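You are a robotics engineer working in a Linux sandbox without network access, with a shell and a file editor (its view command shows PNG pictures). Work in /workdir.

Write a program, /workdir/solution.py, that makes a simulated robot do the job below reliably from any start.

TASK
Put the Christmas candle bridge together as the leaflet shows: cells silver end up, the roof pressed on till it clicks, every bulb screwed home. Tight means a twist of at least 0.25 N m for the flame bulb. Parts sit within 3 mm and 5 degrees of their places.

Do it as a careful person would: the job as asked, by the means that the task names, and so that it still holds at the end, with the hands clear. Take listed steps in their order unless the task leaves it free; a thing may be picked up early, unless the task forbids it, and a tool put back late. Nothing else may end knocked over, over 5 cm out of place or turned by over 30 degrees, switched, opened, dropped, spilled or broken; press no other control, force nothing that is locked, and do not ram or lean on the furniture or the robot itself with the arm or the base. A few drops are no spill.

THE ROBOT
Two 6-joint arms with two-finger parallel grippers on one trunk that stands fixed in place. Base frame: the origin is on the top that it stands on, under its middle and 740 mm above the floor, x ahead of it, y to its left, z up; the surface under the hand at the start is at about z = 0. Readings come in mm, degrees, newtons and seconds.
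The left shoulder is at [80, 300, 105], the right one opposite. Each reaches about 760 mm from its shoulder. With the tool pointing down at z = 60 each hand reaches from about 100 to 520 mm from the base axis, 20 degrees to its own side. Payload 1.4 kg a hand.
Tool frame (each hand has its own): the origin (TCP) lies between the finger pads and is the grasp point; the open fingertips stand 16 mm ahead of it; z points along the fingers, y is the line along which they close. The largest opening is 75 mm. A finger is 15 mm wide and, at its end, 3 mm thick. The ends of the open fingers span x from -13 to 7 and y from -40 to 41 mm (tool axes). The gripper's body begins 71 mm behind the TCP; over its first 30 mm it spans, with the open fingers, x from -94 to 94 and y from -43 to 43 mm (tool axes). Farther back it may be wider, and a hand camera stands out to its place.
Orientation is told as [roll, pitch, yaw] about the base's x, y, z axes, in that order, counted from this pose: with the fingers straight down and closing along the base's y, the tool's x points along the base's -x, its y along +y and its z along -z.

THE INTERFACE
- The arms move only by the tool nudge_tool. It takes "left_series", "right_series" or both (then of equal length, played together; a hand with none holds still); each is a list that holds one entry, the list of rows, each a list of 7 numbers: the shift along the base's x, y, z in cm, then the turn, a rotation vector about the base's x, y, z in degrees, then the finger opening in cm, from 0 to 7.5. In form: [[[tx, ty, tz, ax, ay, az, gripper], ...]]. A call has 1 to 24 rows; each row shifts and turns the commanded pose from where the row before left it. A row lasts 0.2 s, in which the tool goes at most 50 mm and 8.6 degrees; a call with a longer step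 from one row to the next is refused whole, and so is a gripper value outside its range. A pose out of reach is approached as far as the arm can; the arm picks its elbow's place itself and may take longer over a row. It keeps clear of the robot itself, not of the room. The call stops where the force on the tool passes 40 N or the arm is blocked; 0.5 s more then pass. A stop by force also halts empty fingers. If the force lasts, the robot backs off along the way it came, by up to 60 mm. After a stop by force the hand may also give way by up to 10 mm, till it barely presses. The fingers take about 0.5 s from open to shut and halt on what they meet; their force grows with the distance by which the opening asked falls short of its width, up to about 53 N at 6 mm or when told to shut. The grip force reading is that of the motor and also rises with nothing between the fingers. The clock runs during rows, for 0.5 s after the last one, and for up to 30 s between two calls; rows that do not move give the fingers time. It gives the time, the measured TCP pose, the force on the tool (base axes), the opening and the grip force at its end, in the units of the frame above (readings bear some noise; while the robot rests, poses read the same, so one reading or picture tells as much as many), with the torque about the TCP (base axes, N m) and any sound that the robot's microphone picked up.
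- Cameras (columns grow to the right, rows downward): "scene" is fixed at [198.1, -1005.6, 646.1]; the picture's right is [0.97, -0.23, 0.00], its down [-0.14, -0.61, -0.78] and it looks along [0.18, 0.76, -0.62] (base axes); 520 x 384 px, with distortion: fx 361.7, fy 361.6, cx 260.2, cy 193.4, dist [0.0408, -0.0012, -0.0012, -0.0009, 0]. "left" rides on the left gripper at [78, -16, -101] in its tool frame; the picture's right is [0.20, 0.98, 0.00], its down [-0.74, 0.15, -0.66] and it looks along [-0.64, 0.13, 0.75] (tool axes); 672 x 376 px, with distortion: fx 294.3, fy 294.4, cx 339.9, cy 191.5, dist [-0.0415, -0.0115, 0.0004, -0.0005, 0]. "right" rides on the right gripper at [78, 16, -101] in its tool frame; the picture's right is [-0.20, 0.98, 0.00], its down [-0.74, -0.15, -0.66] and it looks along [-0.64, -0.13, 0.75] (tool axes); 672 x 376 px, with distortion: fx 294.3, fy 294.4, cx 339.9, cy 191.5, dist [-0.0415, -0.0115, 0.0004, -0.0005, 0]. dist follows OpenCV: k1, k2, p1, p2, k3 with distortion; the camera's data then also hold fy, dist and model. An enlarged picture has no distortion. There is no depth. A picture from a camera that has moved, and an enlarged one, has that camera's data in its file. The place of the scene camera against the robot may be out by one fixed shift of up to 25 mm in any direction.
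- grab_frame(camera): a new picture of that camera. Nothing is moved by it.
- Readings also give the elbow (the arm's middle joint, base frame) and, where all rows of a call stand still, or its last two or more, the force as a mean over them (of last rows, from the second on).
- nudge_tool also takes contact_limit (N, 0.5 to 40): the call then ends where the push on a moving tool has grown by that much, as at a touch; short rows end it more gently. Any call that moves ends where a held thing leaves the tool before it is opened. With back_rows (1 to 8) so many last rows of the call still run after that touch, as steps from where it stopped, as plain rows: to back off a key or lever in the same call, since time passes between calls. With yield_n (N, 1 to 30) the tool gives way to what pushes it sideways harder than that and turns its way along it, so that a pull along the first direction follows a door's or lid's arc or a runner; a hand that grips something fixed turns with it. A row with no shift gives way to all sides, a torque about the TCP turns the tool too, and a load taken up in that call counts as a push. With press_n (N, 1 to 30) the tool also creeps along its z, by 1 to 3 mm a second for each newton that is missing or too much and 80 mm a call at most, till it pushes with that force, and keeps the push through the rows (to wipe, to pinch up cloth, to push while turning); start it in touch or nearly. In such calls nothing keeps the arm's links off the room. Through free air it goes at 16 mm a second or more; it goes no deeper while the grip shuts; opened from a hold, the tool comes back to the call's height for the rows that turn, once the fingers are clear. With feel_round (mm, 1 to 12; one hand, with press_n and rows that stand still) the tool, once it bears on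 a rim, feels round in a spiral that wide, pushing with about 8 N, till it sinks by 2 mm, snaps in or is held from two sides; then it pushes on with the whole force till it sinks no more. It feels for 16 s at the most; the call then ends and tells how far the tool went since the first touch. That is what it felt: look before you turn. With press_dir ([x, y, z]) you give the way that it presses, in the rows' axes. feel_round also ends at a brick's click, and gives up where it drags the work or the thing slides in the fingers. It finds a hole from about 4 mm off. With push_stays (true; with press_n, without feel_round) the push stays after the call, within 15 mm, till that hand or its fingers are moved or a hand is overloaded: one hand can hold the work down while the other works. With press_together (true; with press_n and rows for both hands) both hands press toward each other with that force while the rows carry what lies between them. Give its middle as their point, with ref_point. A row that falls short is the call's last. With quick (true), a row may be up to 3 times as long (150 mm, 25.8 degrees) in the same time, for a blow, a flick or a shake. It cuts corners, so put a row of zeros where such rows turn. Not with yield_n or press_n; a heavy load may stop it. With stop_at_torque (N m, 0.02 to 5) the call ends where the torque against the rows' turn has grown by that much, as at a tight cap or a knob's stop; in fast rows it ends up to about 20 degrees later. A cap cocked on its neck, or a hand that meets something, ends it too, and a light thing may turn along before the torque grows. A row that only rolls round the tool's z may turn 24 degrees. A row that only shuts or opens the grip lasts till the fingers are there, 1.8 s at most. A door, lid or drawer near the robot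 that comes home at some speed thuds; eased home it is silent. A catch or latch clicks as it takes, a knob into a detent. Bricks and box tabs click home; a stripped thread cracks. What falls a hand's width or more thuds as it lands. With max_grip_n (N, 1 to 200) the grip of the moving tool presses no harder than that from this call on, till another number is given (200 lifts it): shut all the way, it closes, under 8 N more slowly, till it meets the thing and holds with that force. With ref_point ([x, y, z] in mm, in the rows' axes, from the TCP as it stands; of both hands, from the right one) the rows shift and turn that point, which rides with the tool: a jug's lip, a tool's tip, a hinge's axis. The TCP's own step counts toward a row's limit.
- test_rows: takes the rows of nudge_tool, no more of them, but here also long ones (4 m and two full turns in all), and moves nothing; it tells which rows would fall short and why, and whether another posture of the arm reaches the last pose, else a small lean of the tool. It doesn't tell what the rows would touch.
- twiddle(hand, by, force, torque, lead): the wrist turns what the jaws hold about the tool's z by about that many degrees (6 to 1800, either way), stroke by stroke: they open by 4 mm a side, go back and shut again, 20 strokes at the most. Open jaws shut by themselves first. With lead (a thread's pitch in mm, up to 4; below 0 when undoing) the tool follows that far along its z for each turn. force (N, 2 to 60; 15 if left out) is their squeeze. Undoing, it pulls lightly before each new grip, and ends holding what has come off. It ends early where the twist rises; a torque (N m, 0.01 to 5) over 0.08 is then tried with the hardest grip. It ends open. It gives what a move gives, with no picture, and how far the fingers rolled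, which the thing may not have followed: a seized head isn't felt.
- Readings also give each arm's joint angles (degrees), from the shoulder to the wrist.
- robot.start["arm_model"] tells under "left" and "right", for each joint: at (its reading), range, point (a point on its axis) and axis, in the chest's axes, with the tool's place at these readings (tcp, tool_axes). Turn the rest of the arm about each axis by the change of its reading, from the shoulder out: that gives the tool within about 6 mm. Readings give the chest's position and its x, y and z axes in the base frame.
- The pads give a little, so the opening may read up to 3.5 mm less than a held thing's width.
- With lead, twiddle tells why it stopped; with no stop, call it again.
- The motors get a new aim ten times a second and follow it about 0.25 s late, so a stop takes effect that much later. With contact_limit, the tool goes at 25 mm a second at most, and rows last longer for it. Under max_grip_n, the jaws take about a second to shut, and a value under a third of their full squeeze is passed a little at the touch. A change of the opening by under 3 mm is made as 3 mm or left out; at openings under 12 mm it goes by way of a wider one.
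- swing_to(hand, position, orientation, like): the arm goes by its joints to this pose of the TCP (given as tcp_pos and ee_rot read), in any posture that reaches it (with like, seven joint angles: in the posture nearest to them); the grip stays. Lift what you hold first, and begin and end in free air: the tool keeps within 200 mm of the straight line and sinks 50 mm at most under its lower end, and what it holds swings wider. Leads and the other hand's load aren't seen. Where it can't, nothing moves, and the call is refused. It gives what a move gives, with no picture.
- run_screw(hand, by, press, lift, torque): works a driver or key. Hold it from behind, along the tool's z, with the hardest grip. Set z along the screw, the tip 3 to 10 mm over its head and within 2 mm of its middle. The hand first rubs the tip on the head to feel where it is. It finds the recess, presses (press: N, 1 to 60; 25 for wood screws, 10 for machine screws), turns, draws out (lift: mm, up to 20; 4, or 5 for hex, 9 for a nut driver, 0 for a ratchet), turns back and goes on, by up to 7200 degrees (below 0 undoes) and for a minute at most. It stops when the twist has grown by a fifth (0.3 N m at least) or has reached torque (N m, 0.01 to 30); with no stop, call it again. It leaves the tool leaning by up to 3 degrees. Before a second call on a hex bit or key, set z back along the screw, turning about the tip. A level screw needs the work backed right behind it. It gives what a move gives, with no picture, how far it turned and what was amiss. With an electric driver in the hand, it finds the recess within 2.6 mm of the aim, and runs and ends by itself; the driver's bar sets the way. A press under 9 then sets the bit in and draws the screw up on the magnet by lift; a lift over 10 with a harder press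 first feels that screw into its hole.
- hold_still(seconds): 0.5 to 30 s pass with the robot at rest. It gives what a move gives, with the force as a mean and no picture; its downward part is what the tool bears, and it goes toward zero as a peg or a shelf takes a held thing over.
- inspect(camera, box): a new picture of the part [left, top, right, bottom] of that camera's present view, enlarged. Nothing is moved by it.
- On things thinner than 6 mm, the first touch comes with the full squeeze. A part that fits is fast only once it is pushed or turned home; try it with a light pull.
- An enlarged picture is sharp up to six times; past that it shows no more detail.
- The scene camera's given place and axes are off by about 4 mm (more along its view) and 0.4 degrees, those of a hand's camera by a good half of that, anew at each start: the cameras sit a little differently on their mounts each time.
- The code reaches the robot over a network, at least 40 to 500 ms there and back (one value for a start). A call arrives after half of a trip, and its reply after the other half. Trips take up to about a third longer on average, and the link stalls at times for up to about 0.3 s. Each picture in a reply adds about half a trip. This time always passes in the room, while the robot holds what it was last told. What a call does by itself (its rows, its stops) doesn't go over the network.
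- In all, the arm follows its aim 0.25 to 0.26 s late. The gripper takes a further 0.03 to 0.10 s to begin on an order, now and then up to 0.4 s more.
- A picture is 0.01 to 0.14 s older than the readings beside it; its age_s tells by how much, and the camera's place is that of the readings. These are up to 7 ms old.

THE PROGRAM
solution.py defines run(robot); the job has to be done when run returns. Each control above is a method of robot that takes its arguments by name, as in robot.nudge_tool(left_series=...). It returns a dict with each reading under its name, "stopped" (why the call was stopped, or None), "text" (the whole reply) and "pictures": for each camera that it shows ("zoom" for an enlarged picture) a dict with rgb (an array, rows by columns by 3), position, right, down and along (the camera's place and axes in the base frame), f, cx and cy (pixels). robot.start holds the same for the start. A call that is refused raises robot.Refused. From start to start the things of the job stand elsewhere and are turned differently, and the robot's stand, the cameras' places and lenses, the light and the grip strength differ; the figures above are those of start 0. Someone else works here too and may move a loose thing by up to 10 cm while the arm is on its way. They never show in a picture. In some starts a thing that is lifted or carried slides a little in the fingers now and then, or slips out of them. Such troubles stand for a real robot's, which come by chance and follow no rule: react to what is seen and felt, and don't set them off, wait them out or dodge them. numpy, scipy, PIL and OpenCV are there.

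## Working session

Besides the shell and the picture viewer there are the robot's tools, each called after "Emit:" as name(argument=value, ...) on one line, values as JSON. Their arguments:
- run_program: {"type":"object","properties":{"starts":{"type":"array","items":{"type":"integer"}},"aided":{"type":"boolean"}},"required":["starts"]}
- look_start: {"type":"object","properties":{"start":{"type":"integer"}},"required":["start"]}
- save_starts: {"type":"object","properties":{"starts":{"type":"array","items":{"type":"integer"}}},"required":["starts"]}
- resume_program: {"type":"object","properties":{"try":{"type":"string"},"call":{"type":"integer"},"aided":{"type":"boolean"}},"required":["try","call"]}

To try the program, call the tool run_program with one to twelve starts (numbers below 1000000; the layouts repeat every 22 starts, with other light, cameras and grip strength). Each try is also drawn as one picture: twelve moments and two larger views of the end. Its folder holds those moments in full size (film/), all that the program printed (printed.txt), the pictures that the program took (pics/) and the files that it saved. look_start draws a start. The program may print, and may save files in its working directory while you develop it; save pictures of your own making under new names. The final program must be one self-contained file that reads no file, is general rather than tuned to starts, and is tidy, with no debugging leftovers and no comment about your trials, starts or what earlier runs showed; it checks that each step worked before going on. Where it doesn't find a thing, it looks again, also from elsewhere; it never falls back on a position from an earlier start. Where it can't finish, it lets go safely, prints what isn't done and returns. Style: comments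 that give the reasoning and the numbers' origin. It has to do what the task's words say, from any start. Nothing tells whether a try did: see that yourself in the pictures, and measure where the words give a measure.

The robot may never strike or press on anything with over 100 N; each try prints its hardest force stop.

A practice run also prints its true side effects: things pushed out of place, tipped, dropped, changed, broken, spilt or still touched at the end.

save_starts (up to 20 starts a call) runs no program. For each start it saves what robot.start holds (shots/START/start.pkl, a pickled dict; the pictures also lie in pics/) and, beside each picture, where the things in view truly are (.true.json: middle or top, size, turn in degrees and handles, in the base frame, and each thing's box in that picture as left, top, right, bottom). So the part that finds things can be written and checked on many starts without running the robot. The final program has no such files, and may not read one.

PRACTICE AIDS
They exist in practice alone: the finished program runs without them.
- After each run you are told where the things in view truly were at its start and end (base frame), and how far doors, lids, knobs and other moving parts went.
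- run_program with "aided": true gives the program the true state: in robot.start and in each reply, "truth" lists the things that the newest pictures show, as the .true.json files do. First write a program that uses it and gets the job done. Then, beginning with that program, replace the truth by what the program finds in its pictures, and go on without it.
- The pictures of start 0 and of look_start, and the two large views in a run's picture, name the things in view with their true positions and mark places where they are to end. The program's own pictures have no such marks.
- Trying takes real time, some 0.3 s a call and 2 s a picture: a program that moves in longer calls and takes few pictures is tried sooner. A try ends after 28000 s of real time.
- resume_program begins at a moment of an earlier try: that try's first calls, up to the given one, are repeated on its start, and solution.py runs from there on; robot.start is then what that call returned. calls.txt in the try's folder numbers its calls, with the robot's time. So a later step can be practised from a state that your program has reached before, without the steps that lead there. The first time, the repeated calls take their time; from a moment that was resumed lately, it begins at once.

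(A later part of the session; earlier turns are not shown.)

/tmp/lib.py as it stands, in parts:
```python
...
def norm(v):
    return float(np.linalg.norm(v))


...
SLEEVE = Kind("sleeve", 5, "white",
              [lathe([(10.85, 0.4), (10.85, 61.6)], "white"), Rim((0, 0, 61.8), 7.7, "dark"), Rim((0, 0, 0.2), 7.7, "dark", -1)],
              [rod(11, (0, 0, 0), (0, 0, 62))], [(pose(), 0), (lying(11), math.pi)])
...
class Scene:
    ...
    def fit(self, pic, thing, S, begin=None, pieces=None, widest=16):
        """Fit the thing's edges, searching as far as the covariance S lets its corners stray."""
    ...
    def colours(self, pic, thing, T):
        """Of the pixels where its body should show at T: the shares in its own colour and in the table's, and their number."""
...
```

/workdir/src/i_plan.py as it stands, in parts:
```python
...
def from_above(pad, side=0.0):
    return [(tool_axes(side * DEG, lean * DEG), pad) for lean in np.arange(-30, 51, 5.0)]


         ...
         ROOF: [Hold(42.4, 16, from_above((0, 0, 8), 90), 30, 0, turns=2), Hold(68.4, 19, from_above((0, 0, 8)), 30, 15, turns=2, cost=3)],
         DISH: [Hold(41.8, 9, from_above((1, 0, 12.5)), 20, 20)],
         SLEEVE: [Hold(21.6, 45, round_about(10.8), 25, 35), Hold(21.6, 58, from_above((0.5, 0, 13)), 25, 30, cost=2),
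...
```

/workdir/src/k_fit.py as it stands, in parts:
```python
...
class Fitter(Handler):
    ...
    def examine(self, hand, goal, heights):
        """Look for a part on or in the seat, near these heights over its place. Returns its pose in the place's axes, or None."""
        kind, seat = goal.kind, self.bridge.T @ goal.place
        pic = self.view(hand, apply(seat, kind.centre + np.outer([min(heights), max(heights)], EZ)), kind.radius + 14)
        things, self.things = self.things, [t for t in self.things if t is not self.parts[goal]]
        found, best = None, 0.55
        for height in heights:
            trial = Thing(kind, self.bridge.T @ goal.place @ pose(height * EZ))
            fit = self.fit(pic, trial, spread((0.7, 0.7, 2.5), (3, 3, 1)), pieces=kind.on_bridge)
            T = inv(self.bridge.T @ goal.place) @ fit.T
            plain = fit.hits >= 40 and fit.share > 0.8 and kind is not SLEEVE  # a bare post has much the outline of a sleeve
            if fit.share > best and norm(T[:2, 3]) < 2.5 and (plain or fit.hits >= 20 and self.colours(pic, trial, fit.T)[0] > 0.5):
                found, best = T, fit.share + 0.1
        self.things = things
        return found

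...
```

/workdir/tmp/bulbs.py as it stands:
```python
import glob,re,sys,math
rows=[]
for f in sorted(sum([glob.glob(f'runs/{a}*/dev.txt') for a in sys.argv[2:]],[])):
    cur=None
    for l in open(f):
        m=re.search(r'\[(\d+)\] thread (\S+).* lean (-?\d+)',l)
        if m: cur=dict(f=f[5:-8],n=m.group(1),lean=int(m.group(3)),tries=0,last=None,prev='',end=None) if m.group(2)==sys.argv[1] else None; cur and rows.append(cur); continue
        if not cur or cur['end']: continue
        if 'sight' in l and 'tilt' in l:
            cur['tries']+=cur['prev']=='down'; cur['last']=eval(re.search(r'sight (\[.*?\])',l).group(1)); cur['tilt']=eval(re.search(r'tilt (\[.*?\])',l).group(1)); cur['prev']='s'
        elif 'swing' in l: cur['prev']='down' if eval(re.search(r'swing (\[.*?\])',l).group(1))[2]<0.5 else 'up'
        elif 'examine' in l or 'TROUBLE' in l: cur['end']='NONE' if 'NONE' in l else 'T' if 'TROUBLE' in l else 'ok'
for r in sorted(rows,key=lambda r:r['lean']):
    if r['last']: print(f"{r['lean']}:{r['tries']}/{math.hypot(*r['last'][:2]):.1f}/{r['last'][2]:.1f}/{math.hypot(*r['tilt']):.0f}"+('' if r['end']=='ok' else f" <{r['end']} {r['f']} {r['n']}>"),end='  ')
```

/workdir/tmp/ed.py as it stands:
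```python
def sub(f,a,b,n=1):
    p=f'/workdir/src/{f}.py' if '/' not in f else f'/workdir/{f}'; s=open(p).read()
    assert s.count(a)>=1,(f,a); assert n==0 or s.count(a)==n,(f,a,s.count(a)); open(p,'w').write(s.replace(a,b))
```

```bash
cd /workdir && cat src/j_hand.py src/l_job.py src/z_run.txt
```

```text
# ---------------------------------------------------------------- taking a part and putting it down

def in_axes(cov, R):
    """The covariance of a pose, told in axes in which its present axes are R."""
    B = np.kron(np.eye(2), R)
    return B @ cov @ B.T


def sliding(thing, shift, turn, across=0.35):
    """The covariance of a held part's pose after it has slid and turned along the pads by about so much, and less across."""
    arm = -thing.grip[:3, :3] @ thing.hold.point
    turns = np.array([EX * across, EY, EZ * across]) * turn * DEG
    if thing.kind is not ROOF:
        turns = turns - np.outer(turns @ thing.grip[:3, 2], thing.grip[:3, 2])
    steps = np.vstack([np.c_[np.diag([shift, across * shift, shift]), np.zeros((3, 3))], np.c_[cross(turns, arm), turns]])
    return steps.T @ steps + spread(0.01, 0.01)


class Handler(Planner):
    """Takes parts, watches them in the hand, and lets them go."""
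    SHORT = 7.0  # a long move dips by some millimetres before it ends, so it stops this far above anything that it could catch on

    def straight(self, hand, *goals):
        """Move the tool along straight lines through these poses."""
        Q = np.vstack([hand.line(a, b) for a, b in zip((hand.tool(), *goals), goals)])
        if hand.leeway(Q).min() < min(hand.leeway(hand.q), 0):
            raise Trouble("the way is out of reach")
        self.parked.discard(hand)
        stop = hand.follow(Q, 30)
        if stop:
            raise Trouble(f"the {hand.hand} hand was stopped: {stop}")

    def lift(self, hand, height=RISE):
        """Go straight up by this much; from where a joint is at its end, the shoulder alone does the rest."""
        goal = shifted(hand.tool(), height * EZ)
        Q = hand.line(hand.tool(), goal, 3)
        Q = np.vstack([hand.q, Q[np.cumprod(hand.leeway(Q) > min(hand.leeway(hand.q), 0.7 * DEG)) > 0]])
        T = hand.tool(Q[-1])
        hand.follow(np.vstack([Q, Q[-1] + hand.swing(T, goal[2, 3] - T[2, 3])[0]]), 30)

    def close_up(self, hand, thing):
        return self.enlarged(hand, apply(self.where(thing), thing.kind.centre), thing.kind.radius + 6)

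    def peer(self, hand, thing):
        """Look closely at a loose thing. True if it is there."""
        pic = self.close_up(hand, thing)
        found = self.track(hand, pic, thing)
        if not found and thing.kind is BULB:  # from afar its two ends are easily taken for each other
            self.admit(hand, pic, [(BULB, turned(thing.T, EZ * math.pi, apply(thing.T, 26 * EZ)))], [thing])
        return bool(found)

    def holds(self, hand, hold):
        """Whether the fingers stand as far apart as on a part; the pads give by up to 3.5 mm."""
        return -5 < hand.reading("finger_gap") - hold.width < 3

    def without_bridge(self, pic):
        """The picture with the edges of the bridge and its parts struck out, lest a held part's edges be fitted to them."""
        view = copy.copy(pic)
        view.covered = pic.covered.copy()
        radius = max(2, round(0.6 * pic.scale(pic.T[:3, 3] + 150 * pic.T[:3, 2])))
        for thing in [self.bridge, *self.placed()]:
            for u, v in edge_points(pic, thing.kind.on_bridge, self.where(thing), self.others(pic, thing), radius)[1]:
                cv2.circle(view.covered, (round(u), round(v)), radius, 1, -1)
        return view

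    def watch(self, hand, pic):
        """Fit the part in the hand; it is taken to have slid only if the picture bears that out clearly. True if it was found."""
        thing, tool, pic = hand.load, hand.tool(), self.without_bridge(pic)
        best, across = None, 0.04 if thing.kind in (CELL, SLEEVE) else 0.35  # a straight wall stays flat on the pads
        # The two edges of a rim are easily taken for each other, so the fit is also begun again from tipped poses.
        for shift, turn, tip, enough in ((0.15, 0.4, 0, 1), (2.5, 6, 0, 1), (6, 16, 0, 0.8), (2.5, 6, 4, 0.9), (2.5, 6, -4, 0.9)):
            if best is None or best[0].share < enough:
                S = in_axes(thing.grip_doubt + sliding(thing, shift, turn, across if shift > 1 else 0.35), tool[:3, :3])
                if tip:
                    near = apply(best[0].T, thing.kind.centre) + tool[:3, 0] * thing.hold.width / 2
                    fit = self.fit(pic, thing, S, turned(best[0].T, tool[:3, 1] * tip * DEG, near), widest=5)
                else:
                    fit = self.fit(pic, thing, S)
                if best is None or fit.share > best[0].share + 0.08 and fit.hits > best[0].hits + 5:
                    best = fit, S
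        fit, S = best
        if fit.hits < 12 or fit.share < 0.55:
            return False
        thing.grip = inv(tool) @ fit.T
        thing.grip_doubt = in_axes(np.linalg.inv(np.linalg.inv(S) + fit.info), tool[:3, :3].T)
        return True

    def check_load(self, hand):
        if hand.reading("finger_gap") < 3:
            raise Trouble(f"the {hand.load.kind.name} has left the fingers")

    def take(self, hand, thing, hold, part, tool):
        """Pick a thing up; `part` and `tool` are the poses, in its axes, that it and the tool have once the fingers are shut."""
        self.use(hand)
        skew = angle(part[:3, 2] * np.sign(part[2, 2]), EZ) if thing.kind is not ROOF else abs(yaw_of(part))
        hand.opening = min(hold.width + 12 + 25 * skew, 75)
        before = thing.T
        self.mishaps.append(before @ tool)  # until it has worked
        self.go(hand, hand.solve(shifted(before @ tool, RISE * EZ)))
        seen = thing in self.look(hand)
        seen = thing in self.things and (self.peer(hand, thing) or seen)
        if not seen or thing not in self.things or norm(gap(before, thing.T)[:3]) > 8:
            raise Trouble(f"the {thing.kind.name} is not where it was")
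        above, near, around = (shifted(thing.T @ tool, z * EZ) for z in (RISE, self.SHORT, 1))
        if not self.room(hand, [thing]).clearance(hand.line(above, around), hand.balls()).min() > self.margin() - 1.1:
            raise Trouble(f"the way down to the {thing.kind.name} is not free")
        try:
            self.straight(hand, above, near)
            self.peer(hand, thing)
            hand.settle(thing.T @ tool, 1.2)
        except Trouble:
            # Beside its own feet the robot may refuse the last millimetres; the pads may reach the part all the same.
            miss = gap(hand.tool(), thing.T @ tool)
            if not (hand.barred and norm(miss[:2]) < 5 and abs(miss[2]) < 13):
                raise
        hand.set_opening(0, hold.force)
        if not self.holds(hand, hold):
            self.belief.loosen(thing, 0.02 * first_doubt(thing.kind, thing.T))
            raise Trouble(f"the fingers did not close on the {thing.kind.name}")
        grip = inv(hand.tool()) @ thing.T @ part
        # The pads bring the part to their middle and turn it until it lies along them.
        point = apply(grip, hold.point)
        if hold.liked is not None:
            line = grip[:3, :3] @ (inv(part) @ tool)[:3, 1] if thing.kind is ROOF else EY - grip[:3, 2] * grip[1, 2]
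            grip = turned(grip, rotvec(turn_between(unit(line), EY)), point)
        self.belief.remove(thing)
        thing.holder, thing.hold, thing.grip, hand.load = hand, hold, shifted(grip, -point[1] * EY), thing
        thing.grip_doubt = sliding(thing, 1.0, 3)
        self.lift(hand)
        self.check_load(hand)
        if not self.watch(hand, self.close_up(hand, thing)):
            raise Trouble(f"the {thing.kind.name} does not sit in the fingers as it should")
        self.mishaps.pop()

    def set_free(self, thing, T, shift, turn):
        """The thing is loose again, at about T."""
        if thing.holder:
            thing.holder.load = None
        thing.T, thing.holder, thing.place, thing.misses = T, None, None, 0
        self.belief.add(thing, spread(shift, (turn, turn, turn if thing.kind is ROOF else 0.01), T[:3, :3]))

    def lay(self, hand, tool):
        """Put the part down on the table, where the tool has about this pose."""
        thing = hand.load
        self.go(hand, hand.solve(shifted(tool, RISE * EZ)))
        self.check_load(hand)
        self.look(hand)
        margin = self.SHORT if self.watch(hand, self.close_up(hand, thing)) else 20
        balls = thing.kind.balls_at(tool @ thing.grip)
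        if self.room(hand).distances(balls[None, :, :3], balls[:, 3]).min() < 5:
            raise Trouble("the spot is no longer free")
        balls = hand_balls(hand.sign, thing.hold.width)
        low = min(lowest(thing.kind, tool @ thing.grip), (apply(tool, balls[:, :3])[:, 2] - balls[:, 3]).min())
        self.straight(hand, shifted(tool, (margin - low) * EZ))
        hand.press(3, int(margin))
        hand.set_opening(min(hand.reading("finger_gap") + 11, 75))
        self.set_free(thing, self.where(thing), 2.5, 4)
        self.lift(hand)
        self.look(hand)

    def put_aside(self, hand):
        """Put the part down on any free spot: in one of its rests if the hand can do that, else tilted as it is."""
        thing = hand.load
        T = self.where(thing)
        for drop in (0, 0, 5, 10, 20):
            poses = self.free_poses(thing.kind, [rest for rest, _ in thing.kind.rests] + [shifted(T, -lowest(thing.kind, T) * EZ)])
            tilted = np.min([np.abs(poses[:, 2, 2] - rest[2, 2]) for rest, _ in thing.kind.rests], 0) > 1e-6
            far = np.linalg.norm(poses[:, :3, 3] - T[:3, 3], axis=1) / 300
            cost, tools = self.laying(hand, thing.hold, (shifted(poses, drop * EZ), far + 8 * tilted), inv(thing.grip)[None])
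            if cost.min() < np.inf:
                return self.lay(hand, tools[np.unravel_index(cost.argmin(), cost.shape)])
        raise Trouble(f"there is no spot for the {thing.kind.name}")


# ---------------------------------------------------------------- the job

class Job(Fitter):
    """Works through the goals. Whatever goes wrong, it frees its hands, looks at how things stand, and goes on from there."""

    def __init__(self, robot):
        super().__init__(robot)
        self.done, self.wanted = [], None

    def plan(self, goal):
        """What to take next and how: a part for this goal, or else one that lies on or close beside such a part."""
        if not self.loose(goal.kind):
            self.wants = np.ones(len(self.grid))
            self.search(most=25)
        things = [t for t in self.loose(goal.kind) if t is self.parts.get(goal)] or self.loose(goal.kind)
        free = [t for t in things if not self.blockers(t)]
        if free:
            taking, stations = self.choose(free, goal)
            if taking[0] < np.inf:
                return taking[1:], stations

        def apart(other):
            return min(norm(apply(other.T, other.kind.centre) - apply(t.T, t.kind.centre)) for t in things)

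        beside = sorted((t for kind in PARTS for t in self.loose(kind) if things and 0 < apart(t) < 80), key=apart)
        for other in [b for t in things for b in self.blockers(t)] + beside:
            if not self.blockers(other):
                taking, stations = self.choose([other], [g for g in GOALS if g.kind is other.kind][-1], at_once=False)
                if taking[0] < np.inf:
                    return taking[1:], stations
        self.dead_ends += 1
        for thing in things:  # it may only seem so because it was seen from afar
            X = apply(thing.T, thing.kind.centre)
            hand = min(self.hands, key=lambda h: norm(X - h.foot))
            self.look_at(hand, X)
            if thing in self.things:
                self.peer(hand, thing)
        raise Trouble(f"no {goal.kind.name} can be reached")

    def fetch(self, goal):
        """Take a part so that it can be fitted, by way of the table if need be. Returns the hand that holds it."""
        for _ in range(8):
            (hand, thing, hold, part, tool), stations = self.plan(goal)
            self.wanted = thing
            self.take(hand, thing, hold, part, tool)
            self.parts.pop(goal, None)
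            grips = inv(thing.grip)[None]
            at_once = self.fitting(hand, hold, goal, grips)[0].min() if thing.kind is goal.kind else np.inf
            if self.engaged(hand, goal) or stations is None and at_once < 10:
                return hand
            cost, tools = self.laying(hand, hold, stations or self.way_stations(goal), grips)
            if at_once < cost.min(initial=40):
                return hand
            if cost.min(initial=np.inf) < np.inf:
                self.lay(hand, tools[np.unravel_index(cost.argmin(), cost.shape)])
            else:
                self.put_aside(hand)
        raise Trouble(f"no good hold on a {goal.kind.name}")

    def attempt(self, goal):
        if not self.seated(goal):
            hand = self.fetch(goal)
            hand.heard = ""
            if not self.engaged(hand, goal):
                self.thread(hand, goal)
            if goal.kind is not BULB:
                self.push_home(hand, goal)
            self.let_go(hand, goal)
            if not self.seated(goal):
                raise Trouble("it does not sit in its place")
        if goal.kind is BULB:
            self.wanted = self.parts[goal]
            self.screw(goal)

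    def free(self, hand, goal):
        """Bring a hand up out of the work, and put down what it holds. A part that has left it may have fallen into its seat."""
        thing, opening = hand.load, hand.reading("finger_gap")
        if thing is None:
            if hand.opening == 0 and opening > 3:
                hand.set_opening(min(opening + 11, 75))
            self.lift(hand, RISE * (hand.tool()[2, 3] < 200))
            return
        x, y, z = self.offset(hand, goal)[:3, 3]
        at_seat = thing.kind is goal.kind and math.hypot(x, y) < 15
        if opening > 3:
            self.lift(hand, max(goal.rise - z, 10) if at_seat else RISE)
            self.put_aside(hand)
        elif at_seat:
            self.let_go(hand, goal)
        else:
            hand.load = None
            self.forget(thing)

    def recover(self, goal):
        """After a trouble. A part that has thwarted three tries is perhaps not what or where it seems, and is sought anew."""
        thing, self.wanted = self.wanted, None
        if thing:
            thing.failures += 1
        for hand in [h for h in self.hands if h not in self.parked]:
            spot = hand.tool()[:3, 3]
            self.free(hand, goal)
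            if thing and thing.failures >= 3 and thing.place is None and thing not in self.parts.values():
                self.forget(thing)
            self.search(spot, least=1, most=6)

    def achieve(self, goal):
        troubled, self.dead_ends = False, 0
        for _ in range(12):
            if self.dead_ends > 4:
                break
            try:
                if troubled:
                    self.recover(goal)
                self.attempt(goal)
                return True
            except (Trouble, self.robot.Refused) as why:
                print(f"{goal.name}: {why}")
                troubled = True
        return False

    def work(self):
        self.survey()
        for goal in GOALS:
            if not self.achieve(goal):
                break
            self.done.append(goal)

    def leave(self):
        """Put down whatever is held, and take the hands away."""
        for hand in self.hands:
            for _ in range(3):
                with contextlib.suppress(Trouble, self.robot.Refused):
                    if len(self.done) < len(GOALS) and self.grid is not None and hand not in self.parked:
                        self.free(hand, GOALS[len(self.done)])
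                    if hand.parking is not None:
                        self.park(hand)
                    break


def run(robot):
    job = Job(robot)
    try:
        job.work()
    except (Trouble, robot.Refused) as why:
        print(why)
    job.leave()
    left = [goal.name for goal in GOALS if goal not in job.done]
    print("Not done: " + ", ".join(left) if left else "The candle bridge is put together.")
```

```bash
cd /workdir && cat src/h_crew.py; cat b.sh build.sh; cat tmp/main.py
```

```text
# ---------------------------------------------------------------- moving about and looking round

def clarity(rays):
    """How well a thing shows at the end of each ray, up to 1: near, and at a slant, since from above a cell is just a dot."""
    distance = np.linalg.norm(rays, axis=-1)
    slant = np.linalg.norm(rays[..., :2], axis=-1) / distance
    return (distance < 680) * np.minimum((380 / distance) ** 2, 1) * np.clip(slant / 0.55, 0.4, 1)


class Crew(Scene):
    """Both arms at the table: one works while the other keeps out of the way."""
    CRUISE = 75.0  # between two jobs a hand stays above this height: a sleeve on a peg reaches to 74 mm

    def __init__(self, robot):
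        super().__init__(robot)
        self.rng, self.album, self.parked = np.random.default_rng(0), [], set()
        self.grid = self.wants = None
        self.perches = {hand: self.lookouts(hand) for hand in self.hands}

    def room(self, hand, without=(), floor=0.0, now=False):
        """The obstacles for one arm, with the other arm where it is parked, or where it is `now`."""
        fixed = [rod(58, (-12, 0, 0), (-12, 0, 115)), rod(30, (22, 0, 60), (-175, 0, 600))]  # the mast between the arms
        for arm in self.hands:
            foot = (arm.base[:3, 3] + arm.foot) * (0.5, 0.5, 0)
            fixed += [rod(50, foot, foot + 140 * EZ), slab(foot - (37, 101, 0), foot + (37, 101, 22))]
            if arm is not hand and (now or arm.parking is not None):
                fixed += arm.prisms(arm.q if now else arm.parking)
        behind = [slab((TABLE[1, 0], -1500, 0), (900, 1500, 1500))]
        if self.leaflet is None:
            behind.append(slab((120, -690, 0), (900, 250, 300)))  # wherever behind the bridge it may stand
        fixed += [(self.site @ T, half, r) for T, half, r in behind]
        for thing in self.things + [self.leaflet] * bool(self.leaflet):
            if thing not in without and not thing.holder:
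                fixed += [(self.where(thing) @ T, half, r) for T, half, r in thing.kind.prisms]
        return Room(hand, fixed, floor)

    def go(self, hand, q, floor=CRUISE, still=3, speed=45.0):
        """Bring an arm to the posture q by a free way."""
        if hand.leeway(q) < 0:
            raise Trouble("out of reach")
        balls = hand.balls(None if hand.load else max(hand.opening, hand.reading("finger_gap")))
        way = find_route(self.room(hand, floor=floor, now=True), hand.q, q, balls, self.rng)
        if way is None and floor > 0:
            way = find_route(self.room(hand, now=True), hand.q, q, balls, self.rng)
        if way is None:
            raise Trouble("no free way")
        self.parked.discard(hand)
        stop = hand.follow(np.array(way[1:]), speed, still)
        if stop:
            raise Trouble(f"the {hand.hand} arm was stopped on its way: {stop}")

    def find_parking(self, hand):
        """A raised posture that is turned outward as far as there is room, with the elbow over the arm's own foot."""
        Q = np.radians([(turn, back, 80 - back, 80, 90, 0) for back in (0, -15, -30) for turn in (-75, -95, -55, -115, -35, -135)])
        hand.parking = Q[np.argmax(np.minimum(self.room(hand).clearance(Q, hand.balls(75)), 22))]

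    def park(self, hand):
        if hand not in self.parked:
            self.go(hand, hand.parking, still=0)
            self.parked.add(hand)

    def use(self, hand):
        for other in self.hands:
            if other is not hand:
                self.park(other)

    def look(self, hand):
        """Take a picture and learn from it. Returns the things seen."""
        data = self.robot.grab_frame(camera=hand.hand)["pictures"][hand.hand]
        pic = self.picture(hand, data)
        seen = self.study(hand, pic)
        if self.leaflet is None:
            self.album.append((hand, [h.q for h in self.hands], hand.reading("finger_gap"), data))
        else:
            self.tick_off(pic)
        return seen

    def look_from(self, hand, q, floor):
        """Look from the posture q; where the arm does not get there, what it sees instead will do."""
        self.use(hand)
        with contextlib.suppress(Trouble):
            self.go(hand, q, floor)
        self.look(hand)

    def look_at(self, hand, X):
        q = self.best_view(hand, X[None], np.ones(1), 130)[0]
        if q is not None:
            self.look_from(hand, q, 110)

    def enlarged(self, hand, X, size):
        """A picture of what lies within `size` mm of the points X."""
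        whole = hand.lens()
        uv = whole.project(np.atleast_2d(X))
        half = np.ptp(uv, axis=0) / 2 + size * whole.scale(np.atleast_2d(X)[0])
        half = np.clip(max(half[0] / whole.w, half[1] / whole.h), 0.09, 0.41) * np.array([whole.w, whole.h])
        middle = np.clip((uv.min(0) + uv.max(0)) / 2, half + 1, (whole.w, whole.h) - half - 1)
        box = [int(a) for a in (*(middle - half), *(middle + half))]
        return self.picture(hand, self.robot.inspect(camera=hand.hand, box=box)["pictures"]["zoom"])

    def measure_fingers(self, hand):
        """Find the fingertips in the first pictures: the camera sits some 2 mm differently on its mount each time."""
        views = []
        for *_, data in [entry for entry in self.album if entry[0] is hand]:
            pic = Picture(data, self.gains[hand.hand])
            pic.T = pose()
            pic.covered[int(pic.c[1] + 0.34 * pic.f):] = 1  # farther back the fingers' shape is only roughly modelled
            views.append((pic, []))
        fit = fit_edges(views, fingers(hand.reading("finger_gap")), hand.tcp, spread(2, 0.15), (12, 8, 5, 3, 2))
        if fit.share > 0.5:
            hand.tcp = fit.T

    def table_points(self):
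        """Points spread over the part of the table that an arm can reach."""
        grid = np.stack(np.meshgrid(*(np.arange(lo + 15, hi, 30.0) for lo, hi in TABLE.T), [10.0]), -1).reshape(-1, 3)
        X = apply(self.site, grid)
        keep = np.min([np.linalg.norm(X - hand.foot, axis=1) for hand in self.hands], 0) < 760
        if self.leaflet:
            keep &= LEAFLET.pieces[0].distance(apply(inv(self.leaflet.T), X)) > 0
        return X[keep]

    def lookouts(self, hand):
        """Postures, but for the first joint, in which the camera looks down from 270 to 480 mm; few of all postures do."""
        Q = np.radians(self.rng.uniform((0, -45, 45, 35, 40, -112), (0, 40, 130, 84, 140, 112), (25000, 6)))
        eye = hand.forward(Q) @ hand.camera
        return Q[(eye[:, 2, 2] < -0.72) & (eye[:, 2, 3] > 270) & (eye[:, 2, 3] < 480)]

    def best_view(self, hand, X, wants, floor, with_bridge=False):
        """The posture that shows most of the wanted points X at little travel: it, its worth, and how well each point shows."""
        Q = self.rng.choice(self.perches[hand], 900)
        Q[:, 0] = np.radians(self.rng.uniform(-115, 85, len(Q)))
        eye, lens = hand.eye(Q), hand.lens()
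        keep = (eye @ hand.tcp)[:, 2, 3] > floor + 35

        def showing(eyes, points):
            C = apply(inv(eyes), points)
            return lens.shows(lens.pixels(C), 25) * clarity(points - eyes[:, None, :3, 3])

        if with_bridge:
            keep &= (showing(eye, apply(self.bridge.T, STEPS)) > 0).sum(1) >= 4
        Q, shown = Q[keep][:300], showing(eye[keep][:300], X)
        worth = shown @ wants / (1 + length(Q - hand.q) / 1500) * (length(Q - hand.q) > 60)
        room, order = self.room(hand, floor=floor), np.argsort(-worth)
        for some in (order[i:i + 30] for i in range(0, len(order), 30)):
            for k in some[room.clearance(Q[some], hand.balls()) > 25]:
                return Q[k], worth[k], shown[k]
        return None, 0.0, None

    def tick_off(self, pic):
        """Lower the wish to look again at the points of the table that this picture shows bare or explained."""
        uv = pic.project(self.grid)
        ok = pic.shows(uv, 10)
        u, v = np.round(uv[ok]).astype(int).T
        odd = pic.grown(pic.grown(~(pic.shades["table"] | self.explained(pic)), -1), 10)
        self.wants[ok] *= 1 - clarity(self.grid[ok] - pic.T[:3, 3]) * np.where(odd[v, u], 0.15, 0.9)

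    def all_found(self):
        return all(len(self.loose(kind)) + sum(t.kind is kind for t in self.placed()) >= kind.count for kind in PARTS + HOLDERS)

    def search(self, near=None, least=0, most=40):
        """Look over the table from ever new places, first round the point `near`, until no part is missing."""
        if near is not None:
            self.wants = 0.02 + (np.linalg.norm((self.grid - near)[:, :2], axis=1) < 130)
        for k in range(most):
            if k >= least and self.all_found():
                break
            # A thing that was seen only once or twice counts for as much as a hand's breadth of unseen table.
            unsure = [apply(t.T, t.kind.centre) for t in self.things if t.sightings < 3]
            X, wants = np.vstack([self.grid, *unsure]), np.r_[self.wants, np.full(len(unsure), 12 * self.wants.max())]
            views = {hand: self.best_view(hand, X, wants, 130) for hand in self.hands}
            hand = max(views, key=lambda h: views[h][1] * (0.5 if h in self.parked else 1))
            q, _, shown = views[hand]
            if q is not None:
                self.look_from(hand, q, 110)
                self.wants *= 1 - 0.3 * shown[:len(self.grid)]

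    def rise(self):
        """Lift both hands blindly. They start at the top of what they reach with the fingers down, so they also lean outward."""
        for hand in self.hands:
            T, outward = hand.aim, rot(EZ * hand.sign * hand.q[0])
            hand.send([turned(shifted(T, 12 * k * EZ), outward @ EY * -3.2 * k * DEG, T[:3, 3] + 12 * k * EZ) for k in range(1, 11)], 0)

    def spot_bridge(self):
        """Look from high up until the bridge is found. These postures are drawn back and turned inward, so nothing is near."""
        for hand in self.hands[::-1]:
            home = hand.q
            for turn in (22, 45, 0):
                hand.follow(np.radians([[max(turn, hand.q[0] / DEG * (turn == 0)), -15, 92, 84, 62, 90]]), still=3)
                data = self.robot.grab_frame(camera=hand.hand)["pictures"][hand.hand]
                self.gains[hand.hand] = balance(data)
                pic = self.picture(hand, data)
                T, score = find_bridge(pic)
                if score > 0.33:
                    self.bridge = self.add(BRIDGE, T)
                    if self.track(hand, pic, self.bridge, T):
                        self.site = self.bridge.T
                        return
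                    self.forget(self.bridge)
            hand.follow(home[None], still=0)
        raise Trouble("the bridge is nowhere to be seen")

    def survey(self):
        """Calibrate both arms on the bridge, then find everything else."""
        self.rise()
        self.spot_bridge()
        for hand in self.hands:
            self.find_parking(hand)
        X = self.table_points()
        # The leaflet stands behind the bridge; its front edge has to be seen before anything goes lower.
        wants = 1.0 + 3 * (np.abs(apply(inv(self.site), X)[:, 0] - 100) < 70)
        for hand in self.hands[::-1]:
            self.use(hand)
            for k in range(7):
                q, _, shown = self.best_view(hand, X, wants, 215, with_bridge=k < 5)
                if q is not None:
                    self.look_from(hand, q, 190)
                    wants *= 1 - 0.6 * shown
                if k == 1:
                    self.measure_fingers(hand)
                    hand.set_opening(0, rows=1)  # shut fingers hide less
            self.site = self.bridge.T
        self.review()
        self.search()

    def review(self):
        """Go through the first pictures again, now that it is known where they were taken from."""
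        now = {hand: hand.q for hand in self.hands}

        def pictures():
            for hand, postures, opening, data in self.album:
                for arm, q in zip(self.hands, postures):
                    self.belief.arrive(arm, q)
                yield hand, self.picture(hand, data, opening)

        self.find_leaflet(pic for _, pic in pictures())
        self.grid = self.table_points()
        self.wants = np.ones(len(self.grid))
        for hand, pic in pictures():
            self.study(hand, pic)
            self.tick_off(pic)
        for hand, q in now.items():
            self.belief.arrive(hand, q)
#!/bin/bash
cd /workdir; ./build.sh src/[a-z]_*.py tmp/rec.py tmp/dbg.py tmp/hooks.py "$@"
#!/bin/bash
# usage: build.sh file... -> solution.py
cat "$@" > /workdir/solution.py; python3 -m py_compile /workdir/solution.py

RESUME=None
def run(robot):
    c=begin(robot,Job,RESUME)
    try:
        try:
            if c.grid is None: c.survey()
            for goal in GOALS[len(c.done):]:
                if not c.achieve(goal): break
                c.done.append(goal)
        except (Trouble, robot.Refused) as why: print(why)
        c.leave(); verdict(c); tell(c,'done',len(c.done),'troubles',len(_nt),'calls',len(c.robot.log),'t',max(h.reply['t'] for h in c.hands),'cpu',round(time.process_time()))
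    except Exception: traceback.print_exc(); say(c,traceback.format_exc())
    c.robot.save()
```

```bash
cd /workdir && grep -n "def examine" -A16 old/v033/k_fit.py | tail -8; python3 tmp/bulbs.py dish 031 033 034 | tail -30; cat tmp/dry3.py | head -60
```

```text
162-            plain = fit.hits >= 40 and fit.share > 0.8
163-            if fit.share > best and (plain or fit.hits >= 20 and self.colours(pic, trial, fit.T)[0] > 0.5):
164-                found, best = inv(self.bridge.T @ goal.place) @ fit.T, fit.share + 0.1
165-        self.things = things
166-        return found
167-
168-    def let_go(self, hand, goal):
169-        """Leave the part at its seat, and see how it sits there: in its place, a bulb ready to be turned, or still loose.
9:1/0.3/-67.1/1  9:1/0.5/-66.3/0  9:1/0.5/-66.7/0  10:4/1.0/-67.0/1  10:1/0.2/-67.0/2  10:4/0.5/-65.8/2  10:3/0.9/-65.9/1  10:3/0.7/-67.1/0  12:2/3.0/-11.0/0  12:1/0.8/-66.0/0  12:4/0.8/-66.4/2  13:1/1.2/-66.5/1  13:3/0.6/-66.2/0  14:1/1.0/-66.5/3  14:3/1.2/3.7/22 <T 031_start45 154>  14:4/1.2/-66.5/0  14:1/0.5/-66.8/0  14:1/0.4/-66.2/0  14:1/0.5/-66.2/1  14:2/0.6/-63.1/9  14:2/0.7/-66.3/2  14:7/0.6/-66.0/1  15:2/0.3/-65.9/1  15:4/1.0/-66.1/1  15:1/0.5/-66.9/1  15:1/1.0/-66.1/0  15:1/0.6/-66.2/0  15:1/0.4/-66.1/1  15:1/1.2/-66.6/0  18:6/0.9/-66.3/2  18:1/0.6/-66.3/0  19:7/0.7/-67.0/1  19:1/0.9/-66.7/3  19:1/1.5/-67.1/1  19:1/1.1/-67.0/2  19:1/0.4/-66.5/0  19:3/1.2/-66.5/1  19:9/4.7/2.3/0 <T 034_start90 204>  19:1/2.4/-67.1/1  20:2/0.4/-66.7/1  20:1/1.6/-67.2/0  20:3/0.8/-66.2/1  20:2/0.7/-66.9/1  20:9/4.7/3.6/2 <T 033_start68 232>  20:2/0.4/-52.4/17  20:2/0.8/-66.5/1  20:1/1.0/-66.3/2  23:2/0.6/-66.0/1  24:2/0.6/-66.7/1  24:1/0.8/-65.6/3  24:1/0.2/-66.4/2  24:1/0.5/-65.5/3  24:2/0.4/-66.1/0  24:5/0.4/-66.9/1  24:2/0.4/-66.6/0  24:2/3.0/-66.3/1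  24:4/0.5/-67.4/1  24:2/0.9/-65.8/2  24:2/0.6/-65.8/1  25:2/0.9/-66.7/0  25:2/0.6/-66.3/2  25:2/1.0/-67.0/1  25:2/1.1/-66.0/1  25:2/1.1/-66.4/1  29:1/0.7/-66.0/0  29:8/1.3/2.0/1 <T 031_start56 254>  30:1/2.3/-67.0/1  30:8/1.2/-65.3/1 <NONE 033_start69 291>  30:1/0.5/-66.5/2  34:1/1.3/-65.5/1  34:1/2.2/-66.4/1  35:3/1.4/-65.2/2  35:3/2.4/-66.7/1  37:3/1.1/-66.0/0  39:2/0.7/-65.8/1  40:0/1.0/10.4/0 <T 033_start73 324>  40:1/2.6/-66.4/0  40:1/1.1/-66.2/0  40:6/0.6/5.1/3 <T 034_start74 340>  44:1/0.5/-66.0/2  48:1/2.3/-65.5/2 <NONE 031_start56 491>  # dry run of the dev program from a saved survey, with perception stubbed: ./py tmp/dry3.py STATE
from rp import *
from dry import Dummy
g=prog('tmp/main.py'); globals().update({k:v for k,v in g.items() if k[0]!='_'})
class D2(Dummy):
    tw=0
    def hold_still(s,**k): return s.r
    def nudge_tool(s,**k):
        h=[h for h in c.hands if h.hand+'_series' in k][0]; rows=np.array(k[h.hand+'_series'][0]); tw=h.opening==0 and h.load is None and np.abs(rows[:,5]).sum()>15 and h.reading('finger_gap')>5
        if 'press_n' in k and not tw:
            d=0.5 if not(h.load and getattr(c,'goal',None)) else min(c.offset(h,c.goal)[2,3],len(rows)*k['press_n']/3)
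            s.T[h.hand]=shifted(s.T[h.hand],np.array(k['press_dir'])*d)
        r=super().nudge_tool(**k); r['t']=1; r['heard']='snap' if 'press_n' in k and not tw else ''
        if not r['heard']: del r['heard']
        s.tw+=tw; r[h.hand+'_ft_torque']=[0,0,0.6*(tw and s.tw%5==0)]
        if h.opening==0 and getattr(c,'w',0): r[h.hand+'_finger_gap']=c.w
        return r
R=D2(int(sys.argv[1])); rec=Recorder(R); rec.first=0; c=load_state(f'/workdir/states/s{sys.argv[1]}.pkl',rec,Job); g['_C'][:]=[c]; c.parts={}; c.done=[]; c.wanted=None; c.dead_ends=0
for h in c.hands: h.adrift=False; h.heard=''; h.note_picture=lambda p:None; h.mount=np.eye(4); h.aim=R.T[h.hand]=h.forward(h.q); h.motors=h.q; h.reply=R.r
c.fits={k.name:'' for k in PARTS+(BRIDGE,)}; c.pic=None
Crew.look=lambda c,h:list(c.things); Crew.enlarged=lambda *a:None; Handler.peer=lambda *a:True; Handler.watch=lambda *a:True; Fitter.view=lambda *a:True; Fitter.examine=lambda *a:np.eye(4); Handler.holds=lambda *a:True
t0=Handler.take
def tk(c,hand,t,hold,*a): c.w=hold.width; t0(c,hand,t,hold,*a)
Handler.take=tk; g['snapshot']=lambda *a:None; g['checkpoint']=lambda c:None; g['begin']=lambda *a:c; rec.save=lambda **k:None
if len(sys.argv)>2: exec(sys.argv[2])
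t=time.time(); g['run'](R); print(R.n,'calls',time.time()-t)
```

```bash
cd /workdir && cat > tmp/e1.py <<'EOF'
from ed import sub
sub('k_fit','''            if fit.share > best and norm(T[:2, 3]) < 2.5 and (plain or fit.hits >= 20 and self.colours(pic, trial, fit.T)[0] > 0.5):
''','''            central = norm(T[:2, 3]) < (2.5 if kind is SLEEVE else 5)
            if fit.share > best and central and (plain or fit.hits >= 20 and self.colours(pic, trial, fit.T)[0] > 0.5):
''')
sub('i_plan','from_above((1, 0, 12.5)), 20, 20)]','from_above((1, 0, 12.5)), 20, 15)]')
EOF
./py tmp/e1.py; ls states; (for l in 8 9 10; do timeout 500 ./py tmp/dry3.py $l 2>&1 | tail -4 & done; wait); ./b.sh tmp/main.py; df -h /workdir | tail -1; nproc
```

```text
s0.pkl
s1.pkl
s10.pkl
s11.pkl
s12.pkl
s13.pkl
s14.pkl
s15.pkl
s16.pkl
s17.pkl
s18.pkl
s19.pkl
s2.pkl
s20.pkl
s21.pkl
s3.pkl
s4.pkl
s5.pkl
s6.pkl
s7.pkl
s8.pkl
s9.pkl
done 18 troubles 0 calls 424 t 1 cpu 31
done 18 troubles 0 calls 424 t 1 cpu 41
done 18 troubles 0 calls 423 t 1 cpu 38
/dev/vda        252G   11G   71G  13% /
2
```

Emit:
run_program(starts=[96,75,76,101,80,81], aided=true)

```text
start 96: the program ran to its end; ended at 1928 s after 1384 calls; force stops 0; side effects: none; picture: runs/035_start96/film.png
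truly, at the start (base frame, mm): drip dish middle [605.0, 270.0, 6.0], turned 52.0 degrees; candle sleeve middle [379.0, 400.0, 31.0], turned -76.0 degrees; drip dish middle [289.0, 434.0, 6.0], turned 103.0 degrees; candle sleeve middle [450.0, 135.0, 10.0], turned -96.0 degrees; drip dish middle [288.0, 239.0, 6.0], turned 76.0 degrees; candle sleeve middle [206.0, 78.0, 31.0], turned -171.0 degrees; drip dish middle [93.0, 68.0, 6.0], turned -72.0 degrees; candle sleeve middle [187.0, 397.0, 31.0], turned -52.0 degrees; drip dish middle [245.0, 20.0, 6.0], turned 113.0 degrees; candle sleeve middle [169.0, 253.0, 31.0], turned 65.0 degrees; green cell middle [197.0, -84.0, 25.0], turned -2.0 degrees; flame bulb middle [413.0, -595.0, 10.0], turned -63.0 degrees; flame bulb middle [450.0, -466.0, 10.0], turned -25.0 degrees; flame bulb middle [464.0, -561.0, 10.0], turned -169.0 degrees; flame bulb middle [339.0, -351.0, 10.0], turned -77.0 degrees; flame bulb middle [480.0, -378.0, 10.0], turned -1.0 degrees
truly, at the end (base frame, mm): drip dish middle [413.0, -27.0, 70.0], turned 10.0 degrees; candle sleeve middle [413.0, -171.0, 98.0], turned -157.0 degrees; drip dish middle [413.0, -99.0, 94.0], turned -76.0 degrees; candle sleeve middle [413.0, -99.0, 122.0], turned -63.0 degrees; drip dish middle [412.0, -172.0, 70.0], turned 66.0 degrees; candle sleeve middle [412.0, -243.0, 74.0], turned 142.0 degrees; drip dish middle [412.0, -244.0, 46.0], turned 146.0 degrees; candle sleeve middle [413.0, -27.0, 98.0], turned -129.0 degrees; drip dish middle [413.0, 45.0, 46.0], turned 82.0 degrees; candle sleeve middle [413.0, 44.0, 74.0], turned -25.0 degrees; flame bulb middle [413.0, -27.0, 148.0], turned -125.0 degrees; flame bulb middle [413.0, -99.0, 172.0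], turned 104.0 degrees; flame bulb middle [413.0, 45.0, 124.0], turned -73.0 degrees; flame bulb middle [412.0, -243.0, 124.0], turned 69.0 degrees; flame bulb middle [413.0, -171.0, 148.0], turned 7.0 degrees; cottage roof middle [343.0, -99.0, 67.0], turned 90.0 degrees
VERDICT ['green cell []']
done 18 troubles 1 calls 1384 t 1927.2 cpu 87

start 75: the program ran to its end; ended at 1936 s after 1278 calls; force stops 0; side effects: none; picture: runs/035_start75/film.png
truly, at the start (base frame, mm): drip dish middle [228.0, 145.0, 6.0], turned -114.0 degrees; candle sleeve middle [259.0, -148.0, 31.0], turned 33.0 degrees; drip dish middle [591.0, -10.0, 6.0], turned 115.0 degrees; candle sleeve middle [451.0, 122.0, 10.0], turned 93.0 degrees; drip dish middle [493.0, 167.0, 6.0], turned -149.0 degrees; candle sleeve middle [468.0, 65.0, 31.0], turned -85.0 degrees; drip dish middle [214.0, -332.0, 6.0], turned 167.0 degrees; candle sleeve middle [259.0, -214.0, 31.0], turned -180.0 degrees; drip dish middle [234.0, -18.0, 6.0], turned 133.0 degrees; candle sleeve middle [257.0, 81.0, 31.0], turned -23.0 degrees; green cell middle [182.0, -246.0, 25.0], turned -50.0 degrees; green cell middle [207.0, -413.0, 25.0], turned -139.0 degrees; flame bulb middle [195.0, -598.0, 10.0], turned 159.0 degrees; flame bulb middle [203.0, -539.0, 10.0], turned 104.0 degrees; flame bulb middle [286.0, -365.0, 10.0], turned 80.0 degrees; flame bulb middle [487.0, -693.0, 10.0], turned -66.0 degrees
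truly, at the end (base frame, mm): drip dish middle [413.0, -442.0, 46.0], turned 67.0 degrees; candle sleeve middle [413.0, -227.0, 98.0], turned -82.0 degrees; drip dish middle [413.0, -227.0, 70.0], turned -13.0 degrees; candle sleeve middle [413.0, -299.0, 122.0], turned 54.0 degrees; drip dish middle [412.0, -299.0, 94.0], turned 20.0 degrees; candle sleeve middle [413.0, -371.0, 98.0], turned -173.0 degrees; drip dish middle [412.0, -371.0, 70.0], turned 87.0 degrees; candle sleeve middle [413.0, -443.0, 74.0], turned 118.0 degrees; drip dish middle [412.0, -155.0, 46.0], turned 74.0 degrees; candle sleeve middle [413.0, -155.0, 74.0], turned -98.0 degrees; flame bulb middle [413.0, -443.0, 124.0], turned -19.0 degrees; flame bulb middle [413.0, -371.0, 148.0], turned -41.0 degrees; flame bulb middle [413.0, -299.0, 172.0], turned 25.0 degrees; flame bulb middle [413.0, -227.0, 148.0], turned -68.0 degrees; flame bulb middle [413.0, -155.0, 124.0], turned -39.0 degrees; cottage roof middle [343.0, -299.0, 67.0], turned 90.0 degrees
VERDICT ['green cell []']
done 18 troubles 1 calls 1278 t 1935.1 cpu 92

start 76: the program ran to its end; ended at 2377 s after 1342 calls; force stops 0; side effects: none; picture: runs/035_start76/film.png
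truly, at the start (base frame, mm): drip dish middle [461.0, 279.0, 6.0], turned 3.0 degrees; candle sleeve middle [274.0, 538.0, 31.0], turned -128.0 degrees; drip dish middle [193.0, 572.0, 6.0], turned 5.0 degrees; candle sleeve middle [367.0, 256.0, 23.0], turned -36.0 degrees; drip dish middle [160.0, 197.0, 6.0], turned 125.0 degrees; drip dish middle [258.0, 295.0, 6.0], turned -4.0 degrees; candle sleeve middle [255.0, 110.0, 19.0], turned 79.0 degrees; drip dish middle [223.0, 106.0, 6.0], turned -118.0 degrees; candle sleeve middle [433.0, 494.0, 31.0], turned 43.0 degrees; green cell middle [258.0, -19.0, 25.0], turned -100.0 degrees; flame bulb middle [277.0, -376.0, 10.0], turned -21.0 degrees; flame bulb middle [365.0, -486.0, 10.0], turned 177.0 degrees; flame bulb middle [319.0, -410.0, 10.0], turned 30.0 degrees; flame bulb middle [441.0, -462.0, 10.0], turned -81.0 degrees; flame bulb middle [466.0, -389.0, 10.0], turned 8.0 degrees; cottage roof middle [163.0, -92.0, 21.0], turned 8.0 degrees
truly, at the end (base frame, mm): drip dish middle [411.0, 121.0, 70.0], turned -152.0 degrees; candle sleeve middle [412.0, 193.0, 74.0], turned -127.0 degrees; drip dish middle [413.0, 193.0, 46.0], turned -163.0 degrees; candle sleeve middle [410.0, 49.0, 122.0], turned -4.0 degrees; drip dish middle [408.0, -95.0, 46.0], turned 175.0 degrees; candle sleeve middle [409.0, -95.0, 74.0], turned -3.0 degrees; drip dish middle [410.0, -23.0, 70.0], turned -164.0 degrees; candle sleeve middle [411.0, 121.0, 98.0], turned -83.0 degrees; drip dish middle [410.0, 49.0, 94.0], turned -76.0 degrees; candle sleeve middle [410.0, -23.0, 98.0], turned 30.0 degrees; flame bulb middle [412.0, 193.0, 124.0], turned -3.0 degrees; flame bulb middle [411.0, 121.0, 148.0], turned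 40.0 degrees; flame bulb middle [409.0, -95.0, 124.0], turned -29.0 degrees; flame bulb middle [410.0, 49.0, 172.0], turned -17.0 degrees; flame bulb middle [410.0, -23.0, 148.0], turned -83.0 degrees; cottage roof middle [340.0, 50.0, 67.0], turned -91.0 degrees
VERDICT ['green cell []']
done 18 troubles 4 calls 1342 t 2374.3 cpu 90

start 101: the simulator could not run this start; take another

start 80: the program ran to its end; ended at 2653 s after 1830 calls; force stops 0; side effects: none; picture: runs/035_start80/film.png
truly, at the start (base frame, mm): drip dish middle [174.0, 113.0, 6.0], turned 147.0 degrees; candle sleeve middle [205.0, 371.0, 31.0], turned -154.0 degrees; drip dish middle [220.0, 504.0, 6.0], turned 84.0 degrees; candle sleeve middle [252.0, 345.0, 31.0], turned -51.0 degrees; drip dish middle [156.0, -30.0, 6.0], turned -174.0 degrees; candle sleeve middle [478.0, 209.0, 31.0], turned 107.0 degrees; drip dish middle [223.0, -92.0, 6.0], turned 85.0 degrees; candle sleeve middle [287.0, 59.0, 10.0], turned -149.0 degrees; drip dish middle [261.0, 103.0, 6.0], turned -118.0 degrees; candle sleeve middle [307.0, 419.0, 31.0], turned 173.0 degrees; green cell middle [282.0, 35.0, 25.0], turned -174.0 degrees; green cell middle [241.0, -42.0, 25.0], turned -22.0 degrees; flame bulb middle [172.0, -219.0, 10.0], turned 123.0 degrees; flame bulb middle [468.0, -133.0, 10.0], turned 21.0 degrees; flame bulb middle [485.0, -292.0, 10.0], turned -57.0 degrees; flame bulb middle [461.0, -447.0, 10.0], turned 158.0 degrees
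truly, at the end (base frame, mm): drip dish middle [414.0, -143.0, 46.0], turned 149.0 degrees; candle sleeve middle [414.0, -71.0, 98.0], turned 141.0 degrees; drip dish middle [414.0, 73.0, 70.0], turned -91.0 degrees; candle sleeve middle [413.0, -144.0, 74.0], turned -140.0 degrees; drip dish middle [414.0, 1.0, 94.0], turned -93.0 degrees; candle sleeve middle [413.0, 145.0, 74.0], turned -180.0 degrees; drip dish middle [414.0, -71.0, 70.0], turned 66.0 degrees; candle sleeve middle [413.0, 1.0, 122.0], turned 68.0 degrees; drip dish middle [413.0, 144.0, 46.0], turned 4.0 degrees; candle sleeve middle [413.0, 73.0, 98.0], turned 85.0 degrees; flame bulb middle [413.0, 145.0, 124.0], turned -27.0 degrees; flame bulb middle [413.0, 1.0, 172.0], turned -32.0 degrees; flame bulb middle [413.0, -71.0, 148.0], turned 87.0 degrees; flame bulb middle [413.0, 73.0, 148.0], turned 49.0 degrees; flame bulb middle [413.0, -143.0, 124.0], turned -52.0 degrees; cottage roof middle [343.0, 1.0, 67.0], turned 91.0 degrees
VERDICT ['green cell []']
done 18 troubles 8 calls 1830 t 2651.4 cpu 114

start 81: the program ran to its end; ended at 2188 s after 1437 calls; force stops 0; side effects: none; picture: runs/035_start81/film.png
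truly, at the start (base frame, mm): drip dish middle [218.0, 151.0, 6.0], turned -120.0 degrees; candle sleeve middle [194.0, -51.0, 31.0], turned -60.0 degrees; drip dish middle [591.0, 57.0, 6.0], turned -160.0 degrees; candle sleeve middle [191.0, -103.0, 31.0], turned 13.0 degrees; drip dish middle [254.0, -297.0, 6.0], turned -141.0 degrees; candle sleeve middle [377.0, 237.0, 31.0], turned 59.0 degrees; drip dish middle [117.0, -72.0, 6.0], turned 23.0 degrees; candle sleeve middle [480.0, -243.0, 31.0], turned -20.0 degrees; drip dish middle [531.0, -40.0, 6.0], turned 86.0 degrees; candle sleeve middle [278.0, 53.0, 31.0], turned 71.0 degrees; green cell middle [194.0, -270.0, 25.0], turned 64.0 degrees; green cell middle [249.0, -557.0, 25.0], turned -69.0 degrees; flame bulb middle [468.0, -759.0, 10.0], turned -1.0 degrees; flame bulb middle [231.0, -713.0, 10.0], turned 106.0 degrees; flame bulb middle [360.0, -802.0, 10.0], turned -106.0 degrees; flame bulb middle [423.0, -817.0, 10.0], turned 128.0 degrees
truly, at the end (base frame, mm): drip dish middle [412.0, -442.0, 46.0], turned 119.0 degrees; candle sleeve middle [413.0, -299.0, 122.0], turned -72.0 degrees; drip dish middle [412.0, -298.0, 94.0], turned 150.0 degrees; candle sleeve middle [412.0, -442.0, 74.0], turned 36.0 degrees; drip dish middle [412.0, -371.0, 70.0], turned 71.0 degrees; candle sleeve middle [413.0, -371.0, 98.0], turned -19.0 degrees; drip dish middle [412.0, -155.0, 46.0], turned -73.0 degrees; candle sleeve middle [413.0, -227.0, 98.0], turned -151.0 degrees; drip dish middle [412.0, -227.0, 70.0], turned -48.0 degrees; candle sleeve middle [413.0, -155.0, 74.0], turned 39.0 degrees; flame bulb middle [412.0, -227.0, 148.0], turned -60.0 degrees; flame bulb middle [412.0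, -299.0, 172.0], turned 49.0 degrees; flame bulb middle [412.0, -371.0, 148.0], turned 23.0 degrees; flame bulb middle [412.0, -155.0, 124.0], turned -95.0 degrees; flame bulb middle [412.0, -443.0, 124.0], turned -65.0 degrees; cottage roof middle [342.0, -299.0, 67.0], turned -89.0 degrees
VERDICT ['green cell []']
done 18 troubles 2 calls 1437 t 2186.6 cpu 87
```

```bash
cd /workdir && for r in runs/035_*; do echo == $r; grep -E "TROUBLE|NONE|peer failed|thud" $r/dev.txt | cut -c1-170; done; ls runs | tail -20; df -h /workdir | tail -1
```

```text
== runs/035_start75
[238] TROUBLE the dish cannot be fitted as it is held ['attempt', 'thread', 'approach']
== runs/035_start76
[147]   peer failed 17/207
[147] TROUBLE the roof is not where it was ['attempt', 'fetch', 'take']
[403]   peer failed 148/192
[514]   examine sleeve 5 125/134 166/210 NONE bridge [-0.2, 0.6, 0.1]
[515]   examine sleeve 5 12/103 181/210 NONE bridge [-0.4, 0.6, 0.1]
[615]   examine sleeve 4 96/110 133/147 NONE bridge [1.2, 2.1, 0.3]
[616]   examine sleeve 4 8/98 161/174 NONE bridge [1.1, 2.1, 0.2]
[950] TROUBLE the bridge is not where it was ['screw', 'gauge', 'examine', 'view']
[1068] TROUBLE the bridge is not where it was ['attempt', 'let_go', 'examine', 'view']
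[1157]   peer failed 71/156
[1310] TROUBLE the bridge is not where it was ['screw', 'gauge', 'examine', 'view']
== runs/035_start80
[141]   peer failed 10/206
[141] TROUBLE the roof is not where it was ['attempt', 'fetch', 'take']
[501]   examine sleeve 5 104/170 180/230 NONE bridge [-0.3, 3.0, 0.5]
[502]   examine sleeve 5 13/73 151/175 NONE bridge [-0.3, 3.0, 0.5]
[505]   examine sleeve 5 29/65 178/206 NONE bridge [-0.4, 2.8, 0.4]
[508]   examine sleeve 5 11/23 54/72 NONE bridge [-0.7, 2.2, 0.4]
[508] TROUBLE it does not sit in its place ['<module>', 'run', 'achieve', 'attempt']
[669] TROUBLE the sleeve does not go in ['achieve', 'attempt', 'thread']
[826] TROUBLE the sleeve does not go in ['achieve', 'attempt', 'thread']
[1020] TROUBLE the sleeve does not go in ['achieve', 'attempt', 'thread']
[1181] TROUBLE the bridge is not where it was ['thread', 'approach', 'sight', 'view']
[1298] TROUBLE the bulb is not where it was ['attempt', 'fetch', 'take']
[1703] TROUBLE the bulb does not sit in the fingers as it should ['attempt', 'fetch', 'take']
== runs/035_start81
[182] TROUBLE the right arm was stopped on its way: stopped in row 6 (right hand): the held thing left the tool; the commanded pose is now the measured one ['attempt', 't
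[526] TROUBLE the sleeve does not go in ['achieve', 'attempt', 'thread']
[573]   examine sleeve 5 126/135 234/288 NONE bridge [-1.4, -0.0, -0.1]
== runs/035_start96
[684]   peer failed 88/163
[1102]   peer failed 0/157
[1102] TROUBLE the bulb is not where it was ['attempt', 'fetch', 'take']
031_start45
031_start50
031_start55
031_start56
031_start61
032_start0
033_start68
033_start69
033_start73
033_start83
033_start84
034_start70
034_start71
034_start74
034_start90
035_start75
035_start76
035_start80
035_start81
035_start96
/dev/vda        252G   12G   70G  15% /
```

```bash
cd /workdir
mkdir -p old/v035 && cp src/* old/v035/
```

```text
(no output)
```

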